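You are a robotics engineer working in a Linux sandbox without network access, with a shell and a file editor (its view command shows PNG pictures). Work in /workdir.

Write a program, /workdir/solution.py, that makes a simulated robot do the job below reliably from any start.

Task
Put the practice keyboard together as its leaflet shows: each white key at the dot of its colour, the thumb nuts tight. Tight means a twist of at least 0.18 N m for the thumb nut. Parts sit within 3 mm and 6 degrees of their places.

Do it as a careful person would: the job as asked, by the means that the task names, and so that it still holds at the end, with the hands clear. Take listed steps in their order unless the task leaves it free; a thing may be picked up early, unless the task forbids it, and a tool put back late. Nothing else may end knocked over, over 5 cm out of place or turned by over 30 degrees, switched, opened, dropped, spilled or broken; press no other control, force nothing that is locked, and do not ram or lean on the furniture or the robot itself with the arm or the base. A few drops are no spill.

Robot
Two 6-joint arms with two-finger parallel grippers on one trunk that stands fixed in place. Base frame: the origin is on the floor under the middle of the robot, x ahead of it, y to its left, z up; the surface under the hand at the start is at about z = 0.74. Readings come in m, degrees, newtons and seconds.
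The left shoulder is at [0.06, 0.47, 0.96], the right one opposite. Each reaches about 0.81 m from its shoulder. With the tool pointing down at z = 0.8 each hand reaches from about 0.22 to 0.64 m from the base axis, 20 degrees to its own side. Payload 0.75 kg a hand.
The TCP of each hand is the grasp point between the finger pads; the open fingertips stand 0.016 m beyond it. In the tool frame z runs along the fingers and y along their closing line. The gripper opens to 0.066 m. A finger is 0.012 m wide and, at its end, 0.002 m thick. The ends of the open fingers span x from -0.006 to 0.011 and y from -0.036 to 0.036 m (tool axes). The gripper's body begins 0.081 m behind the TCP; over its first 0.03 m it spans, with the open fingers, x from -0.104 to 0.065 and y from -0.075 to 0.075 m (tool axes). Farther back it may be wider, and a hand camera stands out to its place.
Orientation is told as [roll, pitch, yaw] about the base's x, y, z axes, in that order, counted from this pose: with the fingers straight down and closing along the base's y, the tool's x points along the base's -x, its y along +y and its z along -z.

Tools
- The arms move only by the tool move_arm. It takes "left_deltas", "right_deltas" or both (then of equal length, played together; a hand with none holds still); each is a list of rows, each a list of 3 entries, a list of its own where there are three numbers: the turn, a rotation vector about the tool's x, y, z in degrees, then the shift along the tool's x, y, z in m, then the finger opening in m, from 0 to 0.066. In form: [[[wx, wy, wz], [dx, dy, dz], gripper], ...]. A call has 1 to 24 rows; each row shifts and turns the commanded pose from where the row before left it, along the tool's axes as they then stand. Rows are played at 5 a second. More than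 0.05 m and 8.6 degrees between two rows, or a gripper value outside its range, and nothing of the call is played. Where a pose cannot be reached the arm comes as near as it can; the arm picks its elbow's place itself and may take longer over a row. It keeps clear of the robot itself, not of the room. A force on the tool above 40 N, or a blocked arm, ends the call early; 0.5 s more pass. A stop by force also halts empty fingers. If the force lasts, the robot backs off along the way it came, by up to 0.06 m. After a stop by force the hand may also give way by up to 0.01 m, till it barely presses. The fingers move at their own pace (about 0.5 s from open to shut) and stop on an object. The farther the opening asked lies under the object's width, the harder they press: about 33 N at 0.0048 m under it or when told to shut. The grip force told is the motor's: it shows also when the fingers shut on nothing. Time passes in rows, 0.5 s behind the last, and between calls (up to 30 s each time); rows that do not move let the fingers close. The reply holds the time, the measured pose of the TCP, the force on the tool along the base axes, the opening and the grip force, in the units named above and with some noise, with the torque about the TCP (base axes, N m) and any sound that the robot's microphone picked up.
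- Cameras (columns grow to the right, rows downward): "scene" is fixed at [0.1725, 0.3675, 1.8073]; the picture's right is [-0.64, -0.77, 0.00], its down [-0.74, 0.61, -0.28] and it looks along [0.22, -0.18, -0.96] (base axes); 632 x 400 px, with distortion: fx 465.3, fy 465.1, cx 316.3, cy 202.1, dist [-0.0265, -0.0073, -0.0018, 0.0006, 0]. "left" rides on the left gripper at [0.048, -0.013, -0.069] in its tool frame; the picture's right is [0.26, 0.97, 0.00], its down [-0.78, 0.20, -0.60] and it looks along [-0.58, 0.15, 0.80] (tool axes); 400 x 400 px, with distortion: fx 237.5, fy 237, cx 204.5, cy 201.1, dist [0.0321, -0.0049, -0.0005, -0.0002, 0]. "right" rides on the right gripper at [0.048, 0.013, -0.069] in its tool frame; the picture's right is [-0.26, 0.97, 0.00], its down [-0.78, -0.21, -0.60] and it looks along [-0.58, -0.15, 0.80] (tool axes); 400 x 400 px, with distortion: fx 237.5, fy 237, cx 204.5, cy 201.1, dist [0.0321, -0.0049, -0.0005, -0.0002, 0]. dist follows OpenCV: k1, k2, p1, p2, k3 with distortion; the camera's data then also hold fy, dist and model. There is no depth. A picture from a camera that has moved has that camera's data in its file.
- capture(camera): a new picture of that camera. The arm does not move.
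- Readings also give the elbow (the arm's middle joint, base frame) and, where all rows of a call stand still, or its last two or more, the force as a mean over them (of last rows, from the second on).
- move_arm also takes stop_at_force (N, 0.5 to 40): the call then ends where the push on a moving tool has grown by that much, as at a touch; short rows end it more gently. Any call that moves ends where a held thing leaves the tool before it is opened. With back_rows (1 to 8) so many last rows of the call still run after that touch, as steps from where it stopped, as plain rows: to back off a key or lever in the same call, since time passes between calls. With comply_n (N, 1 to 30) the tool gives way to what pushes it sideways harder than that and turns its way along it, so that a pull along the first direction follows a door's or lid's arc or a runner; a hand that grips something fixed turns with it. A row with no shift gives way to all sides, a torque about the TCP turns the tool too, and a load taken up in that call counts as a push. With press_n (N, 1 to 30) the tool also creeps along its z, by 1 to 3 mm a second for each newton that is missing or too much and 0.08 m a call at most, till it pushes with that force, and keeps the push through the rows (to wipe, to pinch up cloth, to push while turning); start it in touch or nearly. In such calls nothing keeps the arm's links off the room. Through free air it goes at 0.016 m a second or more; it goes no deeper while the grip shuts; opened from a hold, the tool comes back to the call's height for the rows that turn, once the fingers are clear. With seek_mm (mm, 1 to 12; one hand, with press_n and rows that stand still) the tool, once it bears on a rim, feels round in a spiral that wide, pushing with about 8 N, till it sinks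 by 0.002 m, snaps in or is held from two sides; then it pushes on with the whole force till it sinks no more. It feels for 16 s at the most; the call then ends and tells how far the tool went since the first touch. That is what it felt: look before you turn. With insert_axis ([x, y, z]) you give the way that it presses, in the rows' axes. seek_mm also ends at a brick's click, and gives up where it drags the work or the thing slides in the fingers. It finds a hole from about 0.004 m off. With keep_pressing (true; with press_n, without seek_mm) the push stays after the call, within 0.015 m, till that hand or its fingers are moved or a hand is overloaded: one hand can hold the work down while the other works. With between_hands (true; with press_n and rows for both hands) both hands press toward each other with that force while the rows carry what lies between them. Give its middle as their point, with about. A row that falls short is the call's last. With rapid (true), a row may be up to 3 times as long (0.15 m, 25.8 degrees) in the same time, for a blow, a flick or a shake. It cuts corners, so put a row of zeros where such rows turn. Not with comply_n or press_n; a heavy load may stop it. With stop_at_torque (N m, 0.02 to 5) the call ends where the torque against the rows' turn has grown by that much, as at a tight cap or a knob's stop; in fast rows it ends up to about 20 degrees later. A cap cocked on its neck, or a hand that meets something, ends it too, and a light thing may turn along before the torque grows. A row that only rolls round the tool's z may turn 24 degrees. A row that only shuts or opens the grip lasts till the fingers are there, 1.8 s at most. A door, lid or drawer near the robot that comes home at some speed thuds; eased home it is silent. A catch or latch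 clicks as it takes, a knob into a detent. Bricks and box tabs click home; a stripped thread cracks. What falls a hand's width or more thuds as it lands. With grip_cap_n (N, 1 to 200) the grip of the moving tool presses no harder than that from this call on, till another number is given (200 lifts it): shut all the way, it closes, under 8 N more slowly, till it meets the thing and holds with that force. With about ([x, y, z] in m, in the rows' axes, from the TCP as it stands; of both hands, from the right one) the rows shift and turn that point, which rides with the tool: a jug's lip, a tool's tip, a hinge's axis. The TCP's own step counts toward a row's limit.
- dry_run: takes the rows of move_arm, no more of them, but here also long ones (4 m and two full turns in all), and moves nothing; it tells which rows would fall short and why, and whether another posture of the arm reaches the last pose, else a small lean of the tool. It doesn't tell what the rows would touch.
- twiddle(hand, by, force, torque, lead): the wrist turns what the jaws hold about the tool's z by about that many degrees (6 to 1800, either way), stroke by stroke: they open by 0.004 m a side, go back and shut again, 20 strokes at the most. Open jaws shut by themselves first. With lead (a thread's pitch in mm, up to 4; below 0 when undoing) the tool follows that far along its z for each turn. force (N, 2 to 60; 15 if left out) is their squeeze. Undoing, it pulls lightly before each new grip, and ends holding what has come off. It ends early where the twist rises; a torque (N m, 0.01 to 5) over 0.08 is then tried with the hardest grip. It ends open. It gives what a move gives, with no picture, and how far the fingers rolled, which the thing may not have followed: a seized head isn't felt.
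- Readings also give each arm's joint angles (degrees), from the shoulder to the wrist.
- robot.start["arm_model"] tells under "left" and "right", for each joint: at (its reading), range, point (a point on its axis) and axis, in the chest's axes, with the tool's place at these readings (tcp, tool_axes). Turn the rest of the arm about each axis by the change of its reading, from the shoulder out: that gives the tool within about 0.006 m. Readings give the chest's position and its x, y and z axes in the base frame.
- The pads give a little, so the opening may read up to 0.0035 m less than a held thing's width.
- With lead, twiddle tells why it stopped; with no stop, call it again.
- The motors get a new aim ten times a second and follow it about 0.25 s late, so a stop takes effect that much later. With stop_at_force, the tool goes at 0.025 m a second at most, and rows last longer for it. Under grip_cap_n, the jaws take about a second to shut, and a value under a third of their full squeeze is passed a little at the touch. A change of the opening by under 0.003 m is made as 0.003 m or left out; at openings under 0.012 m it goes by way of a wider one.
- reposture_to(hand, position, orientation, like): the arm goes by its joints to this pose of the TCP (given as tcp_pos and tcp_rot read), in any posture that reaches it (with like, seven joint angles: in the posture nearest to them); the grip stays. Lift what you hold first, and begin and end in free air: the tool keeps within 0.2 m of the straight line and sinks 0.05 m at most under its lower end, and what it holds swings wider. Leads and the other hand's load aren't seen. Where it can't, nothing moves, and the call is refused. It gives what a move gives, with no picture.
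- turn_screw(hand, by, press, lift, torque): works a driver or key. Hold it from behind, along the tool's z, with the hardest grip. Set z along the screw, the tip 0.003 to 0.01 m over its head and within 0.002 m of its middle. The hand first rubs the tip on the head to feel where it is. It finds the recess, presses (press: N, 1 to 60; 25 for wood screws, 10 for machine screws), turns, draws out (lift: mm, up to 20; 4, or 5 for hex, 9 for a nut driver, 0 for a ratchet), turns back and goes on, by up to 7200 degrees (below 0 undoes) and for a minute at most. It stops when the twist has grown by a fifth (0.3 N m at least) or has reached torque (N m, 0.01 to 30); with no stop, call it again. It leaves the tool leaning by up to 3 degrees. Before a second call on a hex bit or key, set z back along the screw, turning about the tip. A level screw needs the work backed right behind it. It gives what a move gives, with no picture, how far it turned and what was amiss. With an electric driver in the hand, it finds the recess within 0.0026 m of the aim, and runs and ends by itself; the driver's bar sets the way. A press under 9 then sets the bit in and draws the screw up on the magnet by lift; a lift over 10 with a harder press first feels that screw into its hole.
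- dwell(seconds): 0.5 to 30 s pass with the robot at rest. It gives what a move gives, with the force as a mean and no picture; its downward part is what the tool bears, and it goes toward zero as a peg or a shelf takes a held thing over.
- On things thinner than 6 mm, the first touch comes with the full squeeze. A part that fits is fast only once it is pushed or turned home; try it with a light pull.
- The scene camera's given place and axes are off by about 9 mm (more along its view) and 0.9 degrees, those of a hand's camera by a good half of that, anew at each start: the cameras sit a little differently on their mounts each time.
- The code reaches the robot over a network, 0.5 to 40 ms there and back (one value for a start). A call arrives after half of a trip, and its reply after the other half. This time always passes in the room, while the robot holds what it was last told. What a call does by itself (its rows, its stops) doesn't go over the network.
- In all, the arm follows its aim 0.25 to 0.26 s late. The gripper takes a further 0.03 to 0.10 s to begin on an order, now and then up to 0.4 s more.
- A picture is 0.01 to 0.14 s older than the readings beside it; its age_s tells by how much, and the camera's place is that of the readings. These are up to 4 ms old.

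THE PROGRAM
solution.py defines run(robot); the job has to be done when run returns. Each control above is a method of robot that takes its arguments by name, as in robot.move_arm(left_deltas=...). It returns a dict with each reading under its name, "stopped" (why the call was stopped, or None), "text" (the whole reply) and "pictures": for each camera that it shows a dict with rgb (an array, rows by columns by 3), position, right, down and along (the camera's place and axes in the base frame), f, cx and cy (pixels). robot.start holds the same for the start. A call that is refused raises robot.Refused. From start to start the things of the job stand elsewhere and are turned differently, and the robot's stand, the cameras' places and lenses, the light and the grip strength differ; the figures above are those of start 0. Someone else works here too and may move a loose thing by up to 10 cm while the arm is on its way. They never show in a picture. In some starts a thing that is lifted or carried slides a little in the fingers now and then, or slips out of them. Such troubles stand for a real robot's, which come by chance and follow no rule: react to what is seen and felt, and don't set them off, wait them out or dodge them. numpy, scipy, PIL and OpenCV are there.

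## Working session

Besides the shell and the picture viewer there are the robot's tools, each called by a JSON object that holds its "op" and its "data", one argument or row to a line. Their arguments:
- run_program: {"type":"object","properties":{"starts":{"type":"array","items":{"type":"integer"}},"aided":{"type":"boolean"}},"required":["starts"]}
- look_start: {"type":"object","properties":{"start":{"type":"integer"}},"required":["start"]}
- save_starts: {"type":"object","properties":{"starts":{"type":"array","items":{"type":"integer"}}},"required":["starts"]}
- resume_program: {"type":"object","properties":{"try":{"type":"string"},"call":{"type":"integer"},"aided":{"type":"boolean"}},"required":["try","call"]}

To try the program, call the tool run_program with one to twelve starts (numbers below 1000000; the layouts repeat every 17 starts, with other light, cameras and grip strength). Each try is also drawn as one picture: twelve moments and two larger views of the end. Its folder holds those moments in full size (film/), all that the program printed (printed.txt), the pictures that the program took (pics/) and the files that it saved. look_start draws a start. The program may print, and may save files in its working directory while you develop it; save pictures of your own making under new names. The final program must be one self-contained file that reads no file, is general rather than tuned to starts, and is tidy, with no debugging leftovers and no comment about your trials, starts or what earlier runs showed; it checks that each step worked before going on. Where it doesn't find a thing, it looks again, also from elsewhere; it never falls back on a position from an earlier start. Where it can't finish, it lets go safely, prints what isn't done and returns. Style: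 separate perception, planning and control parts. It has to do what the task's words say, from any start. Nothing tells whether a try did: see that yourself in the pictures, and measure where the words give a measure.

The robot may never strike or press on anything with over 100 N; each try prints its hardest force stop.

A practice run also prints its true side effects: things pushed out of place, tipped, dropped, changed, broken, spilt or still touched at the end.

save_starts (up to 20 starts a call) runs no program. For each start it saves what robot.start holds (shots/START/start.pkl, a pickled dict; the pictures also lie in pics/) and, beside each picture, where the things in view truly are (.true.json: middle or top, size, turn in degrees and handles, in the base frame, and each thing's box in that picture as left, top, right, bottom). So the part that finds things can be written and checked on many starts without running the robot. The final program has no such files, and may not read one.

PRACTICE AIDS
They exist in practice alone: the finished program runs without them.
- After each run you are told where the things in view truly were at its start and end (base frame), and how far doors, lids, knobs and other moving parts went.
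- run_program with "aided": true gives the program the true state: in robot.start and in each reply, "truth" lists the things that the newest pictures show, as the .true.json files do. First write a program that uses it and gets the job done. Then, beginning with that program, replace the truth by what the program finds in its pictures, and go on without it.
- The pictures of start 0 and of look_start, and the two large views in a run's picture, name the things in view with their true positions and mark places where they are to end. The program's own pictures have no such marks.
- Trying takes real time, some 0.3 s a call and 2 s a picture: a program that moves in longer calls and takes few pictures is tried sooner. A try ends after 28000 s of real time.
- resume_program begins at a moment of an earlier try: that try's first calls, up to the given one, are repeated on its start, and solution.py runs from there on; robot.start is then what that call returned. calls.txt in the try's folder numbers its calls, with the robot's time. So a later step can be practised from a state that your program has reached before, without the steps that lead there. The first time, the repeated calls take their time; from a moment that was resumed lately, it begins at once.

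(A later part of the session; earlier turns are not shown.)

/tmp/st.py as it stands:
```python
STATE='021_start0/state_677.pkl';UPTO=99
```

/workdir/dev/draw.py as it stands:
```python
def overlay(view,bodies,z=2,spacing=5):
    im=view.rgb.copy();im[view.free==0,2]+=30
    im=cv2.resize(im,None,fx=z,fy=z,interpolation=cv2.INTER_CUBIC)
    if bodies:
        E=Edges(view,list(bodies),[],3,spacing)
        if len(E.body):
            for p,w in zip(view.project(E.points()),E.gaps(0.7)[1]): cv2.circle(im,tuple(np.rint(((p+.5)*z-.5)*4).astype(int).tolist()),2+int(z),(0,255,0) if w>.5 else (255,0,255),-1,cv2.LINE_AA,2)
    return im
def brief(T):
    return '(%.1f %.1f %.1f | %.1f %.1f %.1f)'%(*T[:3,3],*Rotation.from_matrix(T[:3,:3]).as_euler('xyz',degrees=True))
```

```bash
cd /workdir && ls && wc -l src/*.py && cat dev/full.sh dev/rs.sh dev/tr.sh mk.sh && cat dev/h.py
```

```text
__pycache__
dev
mk.sh
old
pics
runs
shots
solution.py
src
start0
    12 src/00_head.py
    79 src/10_space.py
    33 src/15_looks.py
    91 src/20_shapes.py
   104 src/22_kit.py
    74 src/30_kinematics.py
    30 src/32_hand.py
   326 src/40_fit.py
   305 src/45_find.py
    62 src/48_bench.py
   110 src/50_plan.py
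   237 src/55_grasp.py
   161 src/70_arm.py
   263 src/75_look.py
   240 src/80_skills.py
    67 src/85_screw.py
   117 src/90_run.py
  2311 total
#!/bin/bash
# full.sh UPTO LIMIT_MINUTES [HITCHES]: builds solution.py with the harness for whole tries
cd /workdir; echo "UPTO=$1;LIMIT=$2;HITCHES=${3:-4}" > /tmp/st.py && ./mk.sh dev/h.py /tmp/st.py; date
#!/bin/bash
# rs.sh RUNDIR CALL UPTO LIMIT_MINUTES [driver]: builds solution.py to resume
cd /workdir; ls runs/$1/state_$2.pkl && echo "STATE='$1/state_$2.pkl';UPTO=$3;LIMIT=$4" > /tmp/st.py && ./mk.sh dev/h.py /tmp/st.py dev/${5:-x8}.py; date
#!/bin/bash
# tr.sh RUN [from] [to]: compact trace
awk -v a=${2:-0} -v b=${3:-99999} '$1>=a && $1<=b' /workdir/runs/$1*/trace.txt | grep -vE ' find |v[0-9]+ load$|STATE' | cut -c1-${W:-130}
#!/bin/bash
# mk.sh [dev files]: builds solution.py
cd /workdir; if [ $# -gt 0 ]; then (echo "import os; os.environ['OPENBLAS_NUM_THREADS']='1'"; cat src/*.py "$@") > solution.py; else cat src/*.py > solution.py; fi; python3 -m py_compile solution.py

# ---------------- development harness
import pickle,time,traceback
np.set_printoptions(precision=2,suppress=True,linewidth=220)
exec(open('/workdir/dev/draw.py').read())
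class Counted:
    n=0;hitches=0;clock=0;views=0
    def __init__(s,r): s.r=r;s.start=r.start;s.Refused=r.Refused
    def __getattr__(s,k):
        def f(**a):
            if time.time()-T0>60*globals().get('LIMIT',20) or os.path.exists('/tmp/stop'): trace('TIME LIMIT');raise Enough
            Counted.n+=1;d=getattr(s.r,k)(**a);Counted.clock=d.get('clock',Counted.clock)
            odd=[l for l in d['text'].split('\n') if any(w in l.lower() for w in('sound','heard','thud','click','stop','reach','left the','slip','crack')) and 'so far' not in l]
            if k!='capture' and (odd or d.get('stopped')): trace('  !',k,d.get('stopped'),' / '.join(odd)[:400])
            return d
        return f
def trace(*a):
    Counted.hitches+=a[0]=='HITCH'
    with open('trace.txt','a') as f: print('%d %.0fs'%(Counted.n,Counted.clock),*a,file=f)
def trace_view(view,bodies,tag):
    Counted.views+=1;trace('v%d'%Counted.views,tag)
    with open('views.pkl','ab') as f: pickle.dump(dict(n=Counted.views,tag=tag,png=cv2.imencode('.png',view.rgb)[1],free=np.packbits(view.free),v={k:getattr(view,k) for k in('gain','joints','focal','centre','distortion','pose')},kin=dict(view.kinematics.__dict__),bodies=[(b.name,b.pose) for b in bodies]),f)
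def save_state(arms,bench,tag):
    trace('STATE',tag,'real %.0f cpu %.0f rss %.0f'%(time.time()-T0,time.process_time(),resource.getrusage(0).ru_maxrss/1e3))
    pickle.dump(dict(arms=[(a.kinematics.__dict__,{k:getattr(a,k) for k in('gain','command','opening','last_opening','joints','width')}) for a in arms],bed=bench.bed.pose,mat=bench.mat,loose=[(p.name,p.pose) for p in bench.loose],fitted=[(p.name,p.pose) for p in bench.fitted],tight=len(bench.tight)),open('state_%d.pkl'%Counted.n,'wb'))
def load_state(robot,path):
    D=pickle.load(open('/workdir/runs/'+path,'rb'));Counted.n=int(path.split('_')[-1][:-4]);robot.start=pickle.load(open('/workdir/shots/0/start.pkl','rb'))
    job=Assembly(robot);b=job.bench
    for a,(k,d) in zip(job.arms,D['arms']): a.kinematics.__dict__.update(k);a.__dict__.update(d);a.command=a.command-d.get('offset',0)
    b.bed=Part('bed',D['bed']);b.mat=D['mat'];b.loose=[Part(*p) for p in D['loose']];b.fitted=[Part(*p) for p in D['fitted']];b.tight=b.fitted[15:15+D.get('tight',0)]
    return job
import resource
T0=time.time();_run=run
class Enough(Exception): pass
def _saving(f):
    def g(s,step):
        save_state(s.arms,s.bench,f.__name__+' '+step.name)
        done=len(s.bench.fitted)+len(s.bench.tight)
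        if done>getattr(Counted,'done',-1): Counted.done=done;Counted.hitches=0
        if done>=globals().get('UPTO',99) or Counted.hitches>=globals().get('HITCHES',4): print('dev stop at',step.name);raise Enough
        return f(s,step)
    g.__name__=f.__name__;return g
Assembly.fit=_saving(Assembly.fit);Assembly.tighten=_saving(Assembly.tighten)
def run(robot):
    global print
    robot=Counted(robot);say=__builtins__['print'] if isinstance(__builtins__,dict) else __builtins__.print
    def print(*a,**k):
        if k or not a[0].startswith('Hitch'): say(*a,**k)
    try:
        if 'STATE' in globals(): job=load_state(robot,STATE);job.work();job.attempt(job.inspect);job.finish()
        else: _run(robot)
    except Enough: pass
    except Exception: trace('CRASH',traceback.format_exc());print(traceback.format_exc()[-500:])
    trace('END','real %.0f cpu %.0f'%(time.time()-T0,time.process_time()))
_follow=Arm.follow
def _logged_follow(s,path,touching=False,**o):
    q0=s.joints.copy();ok=_follow(s,path,touching,**o)
    with open('moves.txt','a') as f: print(Counted.n,s.side[0],len(path),'T'*touching,ok,'q',(s.joints/DEG).round(),'dq',((path[-1]-(path[-2] if len(path)>1 else q0))/DEG).round(2),'err',((s.joints-path[-1])/DEG).round(2),'miss',(s.kinematics.forward(path[-1])-s.kinematics.forward(s.joints))[:3,3].round(1),s.reply[s.side+'_ft_force'],s.reply[s.side+'_wrist_torque'],round(s.width,1),file=f)
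    with open('moves.pkl','ab') as f: pickle.dump((Counted.n,s.side,ok,touching,s.held and s.held.name,q0,path[-2] if len(path)>1 else q0,path[-1],s.command,s.joints,len(path)),f)
    return ok
Arm.follow=_logged_follow
```

```bash
cd /workdir && rm -f /tmp/stop && dev/full.sh 99 50 && free -m
```

```text
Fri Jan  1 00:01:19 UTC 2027
               total        used        free      shared  buff/cache   available
Mem:            3984         283        3785          13          79        3701
Swap:              0           0           0
```

{"op": "run_program", "data": {
  "starts": [19,21,24,28,20,32]
}}

```text
start 19: the program ran to its end; ended at 803 s after 476 calls; force stops 0; side effects: none; picture: runs/028_start19/film.png
truly, at the start (base frame, m): key bed middle [0.531, 0.068, 0.791], turned -88.0 degrees; do key middle [0.53, 0.395, 0.758], turned -88.0 degrees; re key middle [0.535, 0.266, 0.758], turned -88.0 degrees; mi key middle [0.596, 0.496, 0.758], turned -99.0 degrees; fa key middle [0.536, 0.223, 0.758], turned -88.0 degrees; sol key middle [0.532, 0.352, 0.758], turned -88.0 degrees; la key middle [0.529, 0.438, 0.758], turned -88.0 degrees; si key middle [0.533, 0.309, 0.758], turned -88.0 degrees; sharp key middle [0.599, -0.085, 0.763], turned 93.0 degrees; sharp key middle [0.56, -0.123, 0.763], turned -88.0 degrees; sharp key middle [0.562, -0.162, 0.763], turned -88.0 degrees; sharp key middle [0.553, -0.192, 0.763], turned 95.0 degrees; sharp key middle [0.564, -0.24, 0.763], turned -88.0 degrees; cheek block middle [0.553, -0.288, 0.767], turned -88.0 degrees; cheek block middle [0.555, -0.341, 0.767], turned -88.0 degrees; key stop rail middle [0.32, 0.289, 0.757], turned -84.0 degrees
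truly, at the end (base frame, m): key bed middle [0.531, 0.068, 0.791], turned -88.0 degrees; do key middle [0.54, 0.138, 0.785], turned -88.0 degrees; re key middle [0.541, 0.115, 0.785], turned -88.0 degrees; mi key middle [0.54, 0.092, 0.785], turned -88.0 degrees; fa key middle [0.541, 0.068, 0.785], turned -89.0 degrees; sol key middle [0.543, 0.045, 0.785], turned -89.0 degrees; la key middle [0.543, 0.021, 0.785], turned -89.0 degrees; si key middle [0.545, -0.003, 0.785], turned -88.0 degrees; sharp key middle [0.599, -0.085, 0.763], turned 93.0 degrees; sharp key middle [0.561, -0.123, 0.763], turned -88.0 degrees; sharp key middle [0.562, -0.162, 0.763], turned -88.0 degrees; sharp key middle [0.55, -0.191, 0.763], turned 96.0 degrees; sharp key middle [0.366, -0.063, 0.763], turned -178.0 degrees; cheek block middle [0.553, -0.288, 0.767], turned -88.0 degrees; cheek block middle [0.555, -0.341, 0.767], turned -88.0 degrees; key stop rail middle [0.32, 0.289, 0.757], turned -84.0 degrees
dev stop at sharp

start 21: the program ran to its end; ended at 1425 s after 934 calls; force stops 0; side effects: octave nut1 is still touched; picture: runs/028_start21/film.png
truly, at the start (base frame, m): key bed middle [0.443, -0.01, 0.791], turned -92.0 degrees; do key middle [0.463, 0.317, 0.758], turned -92.0 degrees; re key middle [0.459, 0.188, 0.758], turned -92.0 degrees; mi key middle [0.465, 0.403, 0.758], turned -92.0 degrees; fa key middle [0.458, 0.145, 0.758], turned -92.0 degrees; sol key middle [0.461, 0.274, 0.758], turned -92.0 degrees; la key middle [0.464, 0.36, 0.758], turned -92.0 degrees; si key middle [0.46, 0.231, 0.758], turned -92.0 degrees; sharp key middle [0.462, -0.163, 0.763], turned -92.0 degrees; sharp key middle [0.461, -0.202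, 0.763], turned -92.0 degrees; sharp key middle [0.46, -0.241, 0.763], turned -92.0 degrees; sharp key middle [0.496, -0.275, 0.763], turned -87.0 degrees; sharp key middle [0.458, -0.318, 0.763], turned -92.0 degrees; cheek block middle [0.443, -0.366, 0.767], turned -92.0 degrees; cheek block middle [0.442, -0.419, 0.767], turned -92.0 degrees; key stop rail middle [0.224, -0.014, 0.756], turned 96.0 degrees
truly, at the end (base frame, m): key bed middle [0.451, -0.049, 0.791], turned -102.0 degrees; do key middle [0.476, 0.018, 0.785], turned -103.0 degrees; re key middle [0.47, -0.005, 0.785], turned -103.0 degrees; mi key middle [0.466, -0.028, 0.785], turned -103.0 degrees; fa key middle [0.461, -0.051, 0.785], turned -103.0 degrees; sol key middle [0.455, -0.074, 0.785], turned -103.0 degrees; la key middle [0.449, -0.097, 0.785], turned -103.0 degrees; si key middle [0.446, -0.12, 0.785], turned -103.0 degrees; sharp key middle [0.47, -0.117, 0.79], turned -103.0 degrees; sharp key middle [0.476, -0.091, 0.79], turned -103.0 degrees; sharp key middle [0.481, -0.064, 0.79], turned -103.0 degrees; sharp key middle [0.489, -0.024, 0.79], turned -103.0 degrees; sharp key middle [0.496, 0.003, 0.79], turned -103.0 degrees; cheek block middle [0.439, -0.146, 0.784], turned -102.0 degrees; cheek block middle [0.481, 0.044, 0.784], turned -103.0 degrees; key stop rail middle [0.5, -0.06, 0.81], turned 77.0 degrees

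start 24: the program ran to its end; ended at 1378 s after 921 calls; force stops 0; side effects: none; picture: runs/028_start24/film.png
truly, at the start (base frame, m): key bed middle [0.446, 0.018, 0.791], turned -99.0 degrees; do key middle [0.561, 0.348, 0.758], turned -92.0 degrees; re key middle [0.557, 0.219, 0.758], turned -92.0 degrees; mi key middle [0.563, 0.434, 0.758], turned -92.0 degrees; fa key middle [0.556, 0.176, 0.758], turned -92.0 degrees; sol key middle [0.56, 0.305, 0.758], turned -92.0 degrees; la key middle [0.562, 0.391, 0.758], turned -92.0 degrees; si key middle [0.559, 0.262, 0.758], turned -92.0 degrees; sharp key middle [0.56, -0.132, 0.763], turned -92.0 degrees; sharp key middle [0.559, -0.171, 0.763], turned -92.0 degrees; sharp key middle [0.558, -0.21, 0.763], turned -92.0 degrees; sharp key middle [0.557, -0.249, 0.763], turned -92.0 degrees; sharp key middle [0.556, -0.288, 0.763], turned -92.0 degrees; cheek block middle [0.541, -0.335, 0.767], turned -92.0 degrees; cheek block middle [0.54, -0.388, 0.767], turned -92.0 degrees; key stop rail middle [0.349, 0.361, 0.757], turned 82.0 degrees
truly, at the end (base frame, m): key bed middle [0.445, 0.017, 0.791], turned -99.0 degrees; do key middle [0.467, 0.086, 0.785], turned -99.0 degrees; re key middle [0.463, 0.062, 0.785], turned -99.0 degrees; mi key middle [0.459, 0.038, 0.785], turned -99.0 degrees; fa key middle [0.456, 0.015, 0.785], turned -99.0 degrees; sol key middle [0.452, -0.008, 0.785], turned -99.0 degrees; la key middle [0.448, -0.031, 0.785], turned -99.0 degrees; si key middle [0.445, -0.054, 0.785], turned -99.0 degrees; sharp key middle [0.469, -0.049, 0.79], turned -99.0 degrees; sharp key middle [0.472, -0.023, 0.79], turned -99.0 degrees; sharp key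 middle [0.478, 0.004, 0.79], turned -99.0 degrees; sharp key middle [0.484, 0.044, 0.79], turned -99.0 degrees; sharp key middle [0.489, 0.072, 0.79], turned -99.0 degrees; cheek block middle [0.542, -0.335, 0.767], turned -92.0 degrees; cheek block middle [0.54, -0.388, 0.767], turned -92.0 degrees; key stop rail middle [0.349, 0.361, 0.757], turned 82.0 degrees
dev stop at cheek

start 28: the program ran to its end; ended at 820 s after 359 calls; force stops 0; side effects: none; picture: runs/028_start28/film.png
truly, at the start (base frame, m): key bed middle [0.435, 0.044, 0.791], turned -90.0 degrees; do key middle [0.442, 0.371, 0.758], turned -90.0 degrees; re key middle [0.443, 0.242, 0.758], turned -90.0 degrees; mi key middle [0.559, 0.509, 0.751], turned -91.0 degrees; fa key middle [0.444, 0.199, 0.758], turned -90.0 degrees; sol key middle [0.443, 0.328, 0.758], turned -90.0 degrees; la key middle [0.442, 0.414, 0.758], turned -90.0 degrees; si key middle [0.443, 0.285, 0.758], turned -90.0 degrees; sharp key middle [0.459, -0.108, 0.763], turned -90.0 degrees; sharp key middle [0.459, -0.147, 0.763], turned -90.0 degrees; sharp key middle [0.459, -0.186, 0.763], turned -90.0 degrees; sharp key middle [0.46, -0.225, 0.763], turned -90.0 degrees; sharp key middle [0.46, -0.264, 0.763], turned -90.0 degrees; cheek block middle [0.311, -0.293, 0.767], turned 180.0 degrees; cheek block middle [0.536, -0.376, 0.767], turned -95.0 degrees; key stop rail middle [0.268, 0.322, 0.757], turned -90.0 degrees
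truly, at the end (base frame, m): key bed middle [0.435, 0.043, 0.791], turned -90.0 degrees; do key middle [0.445, 0.114, 0.785], turned -89.0 degrees; re key middle [0.444, 0.091, 0.785], turned -90.0 degrees; mi key middle [0.559, 0.509, 0.751], turned -91.0 degrees; fa key middle [0.444, 0.199, 0.758], turned -90.0 degrees; sol key middle [0.443, 0.328, 0.758], turned -90.0 degrees; la key middle [0.442, 0.414, 0.758], turned -90.0 degrees; si key middle [0.443, 0.285, 0.758], turned -90.0 degrees; sharp key middle [0.459, -0.108, 0.763], turned -90.0 degrees; sharp key middle [0.459, -0.147, 0.763], turned -90.0 degrees; sharp key middle [0.459, -0.186, 0.763], turned -90.0 degrees; sharp key middle [0.46, -0.225, 0.763], turned -90.0 degrees; sharp key middle [0.46, -0.264, 0.763], turned -90.0 degrees; cheek block middle [0.311, -0.293, 0.767], turned 180.0 degrees; cheek block middle [0.536, -0.376, 0.767], turned -95.0 degrees; key stop rail middle [0.268, 0.322, 0.757], turned -90.0 degrees
dev stop at mi

start 20: the program ran to its end; ended at 1567 s after 1004 calls; force stops 0; side effects: octave nut1 is still touched; picture: runs/028_start20/film.png
truly, at the start (base frame, m): key bed middle [0.448, -0.048, 0.791], turned -92.0 degrees; do key middle [0.468, 0.279, 0.758], turned -92.0 degrees; re key middle [0.464, 0.15, 0.758], turned -92.0 degrees; mi key middle [0.47, 0.365, 0.758], turned -92.0 degrees; fa key middle [0.463, 0.107, 0.758], turned -92.0 degrees; sol key middle [0.466, 0.236, 0.758], turned -92.0 degrees; la key middle [0.446, 0.327, 0.758], turned -90.0 degrees; si key middle [0.465, 0.193, 0.758], turned -92.0 degrees; sharp key middle [0.467, -0.2, 0.763], turned -92.0 degrees; sharp key middle [0.466, -0.239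, 0.763], turned -92.0 degrees; sharp key middle [0.465, -0.278, 0.763], turned -92.0 degrees; sharp key middle [0.463, -0.317, 0.763], turned -92.0 degrees; sharp key middle [0.462, -0.356, 0.763], turned -92.0 degrees; cheek block middle [0.421, -0.407, 0.767], turned 90.0 degrees; cheek block middle [0.446, -0.457, 0.767], turned -92.0 degrees; key stop rail middle [0.245, 0.185, 0.757], turned -97.0 degrees
truly, at the end (base frame, m): key bed middle [0.45, -0.049, 0.791], turned -92.0 degrees; do key middle [0.462, 0.021, 0.785], turned -92.0 degrees; re key middle [0.461, -0.002, 0.785], turned -92.0 degrees; mi key middle [0.46, -0.025, 0.785], turned -92.0 degrees; fa key middle [0.46, -0.049, 0.785], turned -92.0 degrees; sol key middle [0.46, -0.073, 0.785], turned -92.0 degrees; la key middle [0.458, -0.096, 0.785], turned -92.0 degrees; si key middle [0.457, -0.119, 0.785], turned -92.0 degrees; sharp key middle [0.481, -0.112, 0.79], turned -93.0 degrees; sharp key middle [0.482, -0.085, 0.79], turned -92.0 degrees; sharp key middle [0.482, -0.058, 0.79], turned -92.0 degrees; sharp key middle [0.483, -0.017, 0.79], turned -92.0 degrees; sharp key middle [0.485, 0.011, 0.79], turned -92.0 degrees; cheek block middle [0.463, 0.048, 0.784], turned -93.0 degrees; cheek block middle [0.456, -0.147, 0.784], turned -92.0 degrees; key stop rail middle [0.5, -0.05, 0.81], turned -92.0 degrees

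start 32: the program ran to its end; ended at 891 s after 387 calls; force stops 13, the hardest at 53 N; side effects: octave fa is still touched; picture: runs/028_start32/film.png
truly, at the start (base frame, m): key bed middle [0.483, 0.158, 0.791], turned -90.0 degrees; do key middle [0.492, 0.485, 0.758], turned -90.0 degrees; re key middle [0.492, 0.356, 0.758], turned -90.0 degrees; mi key middle [0.491, 0.571, 0.758], turned -90.0 degrees; fa key middle [0.492, 0.313, 0.758], turned -90.0 degrees; sol key middle [0.492, 0.442, 0.758], turned -90.0 degrees; la key middle [0.491, 0.528, 0.758], turned -90.0 degrees; si key middle [0.492, 0.399, 0.758], turned -90.0 degrees; sharp key middle [0.507, 0.006, 0.763], turned -90.0 degrees; sharp key middle [0.507, -0.033, 0.763], turned -90.0 degrees; sharp key middle [0.507, -0.072, 0.763], turned -90.0 degrees; sharp key middle [0.508, -0.111, 0.763], turned -90.0 degrees; sharp key middle [0.508, -0.15, 0.763], turned -90.0 degrees; cheek block middle [0.495, -0.198, 0.767], turned -90.0 degrees; cheek block middle [0.497, -0.264, 0.767], turned -79.0 degrees; key stop rail middle [0.317, 0.534, 0.757], turned 101.0 degrees
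truly, at the end (base frame, m): key bed middle [0.483, 0.158, 0.791], turned -90.0 degrees; do key middle [0.493, 0.228, 0.785], turned -90.0 degrees; re key middle [0.494, 0.205, 0.785], turned -90.0 degrees; mi key middle [0.493, 0.181, 0.785], turned -90.0 degrees; fa key middle [0.38, 0.428, 1.046], turned 91.0 degrees; sol key middle [0.492, 0.442, 0.758], turned -90.0 degrees; la key middle [0.491, 0.528, 0.758], turned -90.0 degrees; si key middle [0.492, 0.399, 0.758], turned -90.0 degrees; sharp key middle [0.507, 0.006, 0.763], turned -90.0 degrees; sharp key middle [0.507, -0.033, 0.763], turned -90.0 degrees; sharp key middle [0.507, -0.072, 0.763], turned -90.0 degrees; sharp key middle [0.508, -0.111, 0.763], turned -90.0 degrees; sharp key middle [0.508, -0.15, 0.763], turned -90.0 degrees; cheek block middle [0.495, -0.198, 0.767], turned -90.0 degrees; cheek block middle [0.497, -0.264, 0.767], turned -79.0 degrees; key stop rail middle [0.317, 0.534, 0.757], turned 101.0 degrees
Not done: fit the fa, fit the sol, fit the la, fit the si, fit the sharp, fit the sharp, fit the sharp, fit the sharp, fit the sharp, fit the cheek, fit the cheek, fit the rail, fit the nut, fit the nut.
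```

```bash
cd /workdir; for s in 19 21 24 28 20 32; do echo == $s; grep -E 'HITCH|CRASH|END|TIME' runs/028_start$s/trace.txt | cut -c1-150; done; cat src/00_head.py src/10_space.py src/22_kit.py src/30_kinematics.py src/32_hand.py
```

```text
== 19
66 129s HITCH fit the do is not where it was
308 472s HITCH fit the fingers did not close on the si
382 606s HITCH fit the sharp has slipped
402 647s HITCH fit the fingers do not get down to the sharp
441 721s HITCH fit the fingers do not get down to the sharp
463 772s HITCH fit the sharp has slipped
476 802s END real 1217 cpu 95
== 21
372 542s HITCH fit the sharp does not find its pin
381 570s HITCH check_bed the key bed is nowhere to be seen
606 900s HITCH fit the fingers do not get down to the cheek
739 1108s HITCH fit the rail has slipped
820 1229s HITCH fit the rail does not find its pin
934 1425s TIME LIMIT
934 1425s END real 3002 cpu 120
== 24
108 192s HITCH fit the re has slipped
154 255s HITCH fit the fingers do not get down to the mi
245 385s HITCH fit the mi binds on its pin
455 675s HITCH fit the la is not in its seat
628 940s HITCH fit the sharp does not go down
879 1296s HITCH fit no hand can get at the cheek
891 1321s HITCH fit no hand can get at the cheek
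901 1340s HITCH fit no hand can get at the cheek
911 1359s HITCH fit no hand can get at the cheek
921 1378s END real 2739 cpu 105
== 28
147 293s HITCH fit the do is not in its seat
244 442s HITCH fit the mi is not where it was
256 479s HITCH fit the mi is not where it was
273 546s HITCH fit the mi is not where it was
285 584s HITCH fit the mi is not where it was
359 820s END real 1203 cpu 368
== 20
72 140s HITCH fit the fingers do not get down to the do
273 410s HITCH fit the sol does not find its pin
338 506s HITCH fit the sol does not find its pin
404 606s HITCH fit the sol does not go down
900 1348s HITCH fit the nut has slipped
961 1450s HITCH tighten the fingers do not get down to the nut
1004 1566s TIME LIMIT
1004 1566s END real 3002 cpu 106
== 32
68 140s HITCH fit the fingers do not get down to the do
229 380s HITCH fit the fa has slipped
241 417s HITCH unload the fa does not get down to the mat
263 510s HITCH unload the fa does not get down to the mat
274 545s HITCH unload the fa does not get down to the mat
285 579s HITCH unload the fa does not get down to the mat
296 614s HITCH unload the fa does not get down to the mat
308 649s HITCH unload the fa does not get down to the mat
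320 684s HITCH unload the fa does not get down to the mat
332 719s HITCH unload the fa does not get down to the mat
343 753s HITCH unload the fa does not get down to the mat
354 787s HITCH unload the fa does not get down to the mat
365 821s HITCH unload the fa does not get down to the mat
376 854s HITCH unload the fa does not get down to the mat
386 886s HITCH unload the fa does not get down to the mat
387 891s END real 1407 cpu 115
"""Puts the practice keyboard together: white keys, sharps, cheek blocks, key stop rail and thumb nuts."""

import collections
import functools
import itertools
import math

import cv2
import numpy as np
from scipy.spatial import KDTree
from scipy.spatial.transform import Rotation

# ======================================================================
# Rigid motions (4 x 4 matrices; millimetres and radians)
# ======================================================================

DEG = np.pi / 180
UP = np.array([0.0, 0.0, 1.0])


def pose(rotation=None, position=(0, 0, 0)):
    matrix = np.eye(4)
    if rotation is not None:
        matrix[:3, :3] = rotation
    matrix[:3, 3] = position
    return matrix


def shift(x=0.0, y=0.0, z=0.0):
    return pose(position=(x, y, z))


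def turn_x(angle):
    c, s = math.cos(angle), math.sin(angle)
    return np.array([[1, 0, 0, 0], [0, c, -s, 0], [0, s, c, 0], [0, 0, 0, 1.0]])


def turn_y(angle):
    c, s = math.cos(angle), math.sin(angle)
    return np.array([[c, 0, s, 0], [0, 1, 0, 0], [-s, 0, c, 0], [0, 0, 0, 1.0]])


def turn_z(angle):
    c, s = math.cos(angle), math.sin(angle)
    return np.array([[c, -s, 0, 0], [s, c, 0, 0], [0, 0, 1, 0], [0, 0, 0, 1.0]])


def inverse(frame):
    return pose(frame[:3, :3].T, -frame[:3, :3].T @ frame[:3, 3])


def rigid(frame):
    """The same frame with its rounding errors taken out."""
    rotation = frame[:3, :3]
    return pose(1.5 * rotation - 0.5 * rotation @ rotation.T @ rotation, frame[:3, 3])


def apply(frame, points):
    return np.asarray(points) @ frame[:3, :3].T + frame[:3, 3]


def from_twist(twist):
    """The motion given by three shifts and a rotation vector."""
    return pose(cv2.Rodrigues(np.asarray(twist[3:], float))[0], twist[:3])


def to_twist(frame):
    return np.r_[frame[:3, 3], Rotation.from_matrix(frame[:3, :3]).as_rotvec()]


def blend(start, end, share):
    return start @ from_twist(share * to_twist(inverse(start) @ end))


def heading(frame):
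    return math.atan2(frame[1, 0], frame[0, 0])


def quarter_turns(frame):
    """How far a frame is rolled about its x axis, in quarter turns from -1 to 2."""
    return (round(math.atan2(frame[2, 1], frame[2, 2]) / (np.pi / 2)) + 1) % 4 - 1


def wrap(angle):
    return (angle + np.pi) % (2 * np.pi) - np.pi


def unit(vectors):
    return vectors / (np.linalg.norm(vectors, axis=-1, keepdims=True) + 1e-12)



# The bed's frame: x away from the player, y to the left, the origin in the middle of its underside.
# A part's frame: x along it, from its front end on, and z up from its underside.
NOTES = ("do", "re", "mi", "fa", "sol", "la", "si")
PIN_Y = [(5.5 - k) * 13.71 for k in range(12)]
NOTE_Y = dict(zip(NOTES, (PIN_Y[k] for k in (0, 2, 4, 5, 7, 9, 11))))
SHARP_Y = [PIN_Y[k] for k in (1, 3, 6, 8, 10)]
DOT_Y = {note: (3 - k) * 23.5 for k, note in enumerate(NOTES)}
BED_TOP, KEY_SEAT, KEY_HEIGHT, CHEEK_HEIGHT, RAIL_HEIGHT, NUT_HEIGHT = 16.5, 25.8, 18.0, 36.0, 16.0, 14.0
BALANCE_X, BALANCE_TOP, GUIDE_X, GUIDE_TOP = 19.4, 53.6, 82.5, 47.5
STUD_X, STUD_Y, STUD_TOP, SHANK_TOP, DOWEL_X, DOWEL_TOP = 50.6, 98.0, 84.6, 64.0, -50.2, 30.5
THREAD_LENGTH, THREAD_PITCH = 6.0, 1.0
PRINT = 0.03


def bed_shape():
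    width = around(0, 165.4)
    solids = [box("walnut", around(0, 243.4), around(0, 222.6), (0, BED_TOP)),
              box("felt", (-74, -46), width, (BED_TOP, 19.5)),
              box("maple", around(BALANCE_X, 6.5), width, (BED_TOP, KEY_SEAT - 0.3)),
              box("crimson", around(BALANCE_X, 6.5), width, (KEY_SEAT - 0.3, KEY_SEAT)),
              box("maple", (94.6, 110.9), width, (BED_TOP, 26.2)),
              box("felt", (94.6, 110.9), width, (26.2, 26.5))]
    solids += [rod(note, -109.2, y, 9, (BED_TOP - 2, BED_TOP + PRINT)) for note, y in DOT_Y.items()]
    for y in PIN_Y:
        solids += pin("steel", BALANCE_X, y, 1.5, (KEY_SEAT, BALANCE_TOP))
        solids += pin("steel", GUIDE_X, y, 1.5, (BED_TOP, GUIDE_TOP))
    for y in (-STUD_Y, STUD_Y):
        solids += [rod("steel", STUD_X, y, 2.6, (BED_TOP, SHANK_TOP)), rod("steel", STUD_X, y, 2.9, (SHANK_TOP, STUD_TOP))]
        solids += pin("steel", DOWEL_X, y, 2.6, (BED_TOP, DOWEL_TOP))
    return Shape(solids)


def key_fittings(hole_x):
    through = (-PRINT, KEY_HEIGHT + PRINT)
    return [box("hole", around(hole_x, 6.4), around(0, 4.55), through),
            box("hole", around(hole_x + 63, 8.3), around(0, 4.45), through),
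            rod("lead", hole_x + 77.1, 0, 4, (KEY_HEIGHT - 2, through[1])),
            rod("lead", hole_x + 89.1, 0, 4, (KEY_HEIGHT - 2, through[1]))]


def white_key_shape(note):
    head, tail, body = DOT_Y[note] - NOTE_Y[note], around(0, 13), (0, KEY_HEIGHT)
    return Shape([box("white", (0, 44.3), around(head, 21.5), body),
                  box("white", (44.3, 105.2), tail, (KEY_HEIGHT - 0.4, KEY_HEIGHT)),
                  box("maple", (44.3, 105.2), tail, (0, KEY_HEIGHT - 0.4)),
                  box("maple", (105.2, 210), tail, body),
                  rod(note, 16.9, head, 8.8, (KEY_HEIGHT - 2, KEY_HEIGHT + PRINT))] + key_fittings(114.25))


def sharp_shape():
    tail, body = around(0, 12.5), (0, KEY_HEIGHT)
    return Shape([box("black", (0, 58.5), tail, body), box("black", (3, 58.5), around(0, 10), (KEY_HEIGHT, 28.6)),
                  box("maple", (58.5, 163.6), tail, body)] + key_fittings(67.7))


def bar_shape(material, length, width, height, holes):
    return Shape([box(material, (0, length), around(0, width), (0, height))]
                 + [rod("hole", x, 0, radius, (-PRINT, height + PRINT)) for x, radius in holes])


def nut_shape():
    return Shape([rod("brass", 0, 0, 13, (4.1, NUT_HEIGHT - 0.7)), rod("brass", 0, 0, 12.3, (3.4, NUT_HEIGHT)),
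                  rod("brass", 0, 0, 8, (0, 3.4)), rod("bore", 0, 0, 3.35, (-PRINT, NUT_HEIGHT + PRINT))])


SHAPES = {"bed": bed_shape(), **{note: white_key_shape(note) for note in NOTES}, "sharp": sharp_shape(),
          "cheek": bar_shape("walnut", 210, 24.8, CHEEK_HEIGHT, ((45, 3.7), (145.8, 3.7))),
          "rail": bar_shape("red", 222, 23.8, RAIL_HEIGHT, ((13, 3.85), (209, 3.85))), "nut": nut_shape()}


class Part:
    """One thing of the kit. Its pose is None while it isn't known where the thing is."""

    def __init__(self, name, place=None):
        self.name, self.shape, self.pose = name, SHAPES[name], place
        self.kind = "key" if name in NOTES else name

    @property
    def middle(self):
        return apply(self.pose, self.shape.middle)

    @property
    def lowest(self):
        return apply(self.pose, self.shape.corners)[:, 2].min()


# A step of the leaflet: the part, its seat in the bed's frame, and the pins (x, y, top) that it goes on to.
Step = collections.namedtuple("Step", "name seat pins")


def key_step(name, y, hole_x):
    return Step(name, shift(BALANCE_X - hole_x, y, KEY_SEAT), ((BALANCE_X, y, BALANCE_TOP), (GUIDE_X, y, GUIDE_TOP)))


STUDS = ((STUD_X, STUD_Y, STUD_TOP), (STUD_X, -STUD_Y, STUD_TOP))
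RAIL_SEAT = BED_TOP + CHEEK_HEIGHT
STEPS = ([key_step(note, y, 114.25) for note, y in NOTE_Y.items()]
         + [key_step("sharp", y, 67.7) for y in SHARP_Y]
         + [Step("cheek", shift(DOWEL_X - 45, stud[1], BED_TOP), (stud, (DOWEL_X, stud[1], DOWEL_TOP))) for stud in STUDS]
         + [Step("rail", shift(STUD_X, -111, RAIL_SEAT) @ turn_z(np.pi / 2), STUDS)]
         + [Step("nut", shift(*stud[:2], RAIL_SEAT + RAIL_HEIGHT), (stud,)) for stud in STUDS])
TABLE, MAT_THICKNESS = 740.0, 9.0

# ======================================================================
# The arms' geometry
# ======================================================================

UPPER_ARM, FOREARM, HAND = (59.55, 0.0, 300.0), 300.0, 199.7
FINGERS_DOWN = np.diag([-1.0, 1.0, -1.0, 1.0])
FINGER_TIP = 16.0
WIDE_OPEN = 66.0


class Kinematics:
    """One arm's geometry, with the errors of its joint readings and of its camera's mount."""

    # Spread of the joints' offsets (degrees), of their sag (degrees per metre of lever) and of the mount (mm, degrees).
    ERROR_SPREAD = np.array([2.0] * 6 + [0.5] * 3 + [4, 4, 9, 0.6, 0.6, 0.6])

    def __init__(self, model, chest):
        def real(name):
            return np.delete(np.array(model[name], float), 2, 0)

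        self.shoulder = 1000 * (real("point")[1] + chest)
        self.signs = np.ones(6)
        self.signs[[0, 3, 5]] = np.sign(real("axis")[0, 2])
        self.limits = real("range") * DEG
        self.errors = np.zeros(len(self.ERROR_SPREAD))
        self.told_mount = np.eye(4)

    def forward(self, joints):
        upper = shift(*self.shoulder) @ turn_z(joints[0]) @ turn_y(joints[1]) @ shift(*UPPER_ARM)
        wrist = upper @ turn_y(joints[2] - np.pi / 2) @ shift(FOREARM) @ turn_x(joints[3]) @ turn_y(joints[4])
        return wrist @ turn_x(joints[5]) @ shift(HAND) @ turn_y(np.pi / 2)

    def backward(self, tool):
        """The joint angles of a tool pose, elbow up; None beyond the stretched arm."""
        wrist = tool[:3, 3] - HAND * tool[:3, 2] - self.shoulder
        span, upper = math.hypot(*wrist), math.hypot(*UPPER_ARM)
        if not 50 < span < upper + FOREARM:
            return None
        waist, rise = math.atan2(wrist[1], wrist[0]), math.asin(wrist[2] / span)
        at_shoulder = math.acos((upper ** 2 + span ** 2 - FOREARM ** 2) / (2 * upper * span))
        slope = math.acos((FOREARM ** 2 + span ** 2 - upper ** 2) / (2 * FOREARM * span)) - rise
        shoulder = math.atan2(UPPER_ARM[2], UPPER_ARM[0]) - rise - at_shoulder
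        rest = (turn_z(waist) @ turn_y(slope)).T @ tool @ turn_y(-np.pi / 2)
        return np.array([waist, shoulder, slope - shoulder + np.pi / 2, math.atan2(rest[1, 0], -rest[2, 0]),
                         math.acos(min(1.0, rest[0, 0])), math.atan2(rest[0, 1], rest[0, 2])])

    def _misreading(self, joints):
        slope = joints[1] + joints[2] - np.pi / 2
        hand = 0.1 * math.cos(slope + joints[4])
        forearm = 0.45 * math.cos(slope) + hand
        sag = self.errors[6:9] * (0.8 * math.sin(joints[1] + 0.2) + forearm - 1, forearm - 0.3, hand)
        return (self.errors[:6] + (0, sag[0], sag[1], 0, sag[2], 0)) * DEG

    def tool(self, joints):
        """Where the tool truly is at these joint readings."""
        return self.forward(joints + self._misreading(joints))

    def joints(self, tool, margin=0.0):
        """The joint readings that truly give this tool pose, or None. The margin is in degrees."""
        joints = self.backward(tool)
        if joints is None:
            return None
        joints = joints - self._misreading(joints - self._misreading(joints))
        room = np.minimum(joints - self.limits[:, 0], self.limits[:, 1] - joints) / DEG
        return joints if (room > np.array([2, 1.2, 18, 2, 2, 1.5]) + margin * np.array([1, 1, 2, 1, 1, 1])).all() else None

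    @property
    def mount(self):
        return self.told_mount @ from_twist(self.errors[9:] * (1, 1, 1, DEG, DEG, DEG))


    def camera(self, joints):
        return self.tool(joints) @ self.mount


# A finger's outline from its tip up: z, then its span in x and its thickness, in the tool's frame.
FINGER = np.array([(15, -2, 8.5, 2.5), (-48, -10.5, 26, 20), (-59, -12, 33.5, 22), (-80, -12, 27.5, 22)], float)
PAD_MIDDLE, PAD_GIVE = 3.0, 0.7
HAND_BLOCKS = (((35, 68), (-30, 30), (-111, -62)), ((-35, 35), (-75, 75), (-111, -81)),
               ((-106, -35), (-25, 25), (-140, -92)), ((-30, 30), (-35, 35), (-220, -111)))


def finger_slice(z, opening, side):
    """The two opposite corners of a cut through one finger."""
    left, right, thickness = (np.interp(-z, -FINGER[:, 0], FINGER[:, k]) for k in (1, 2, 3))
    pad = opening / 2 + PAD_GIVE
    return (left, right), (side * pad, side * (pad + thickness)), (z, z)


def box_skin(spans, spacing):
    """Points all over the faces of a box."""
    axes = [np.linspace(low, high, int(np.ceil(abs(high - low) / spacing)) + 1) for low, high in spans]
    grid = np.array(list(itertools.product(*axes)))
    return grid[((grid == grid[0]) | (grid == grid[-1])).any(1)]


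@functools.lru_cache(maxsize=None)
def hand_points(opening):
    """Points on the hand, and how much more room than the fingertips each of them should be given."""
    fingers = [box_skin(finger_slice(z, opening, side), 4 if z > -10 else 9)
               for z in (15, 11, 7, 2, -4, -12, -21, -30, -39, -48, -59, -70) for side in (-1, 1)]
    points = np.concatenate(fingers + [box_skin(spans, 16) for spans in HAND_BLOCKS])
    return points, np.interp(-points[:, 2], (-15, 0, 60, 80), (0, 0.5, 4, 7))
```

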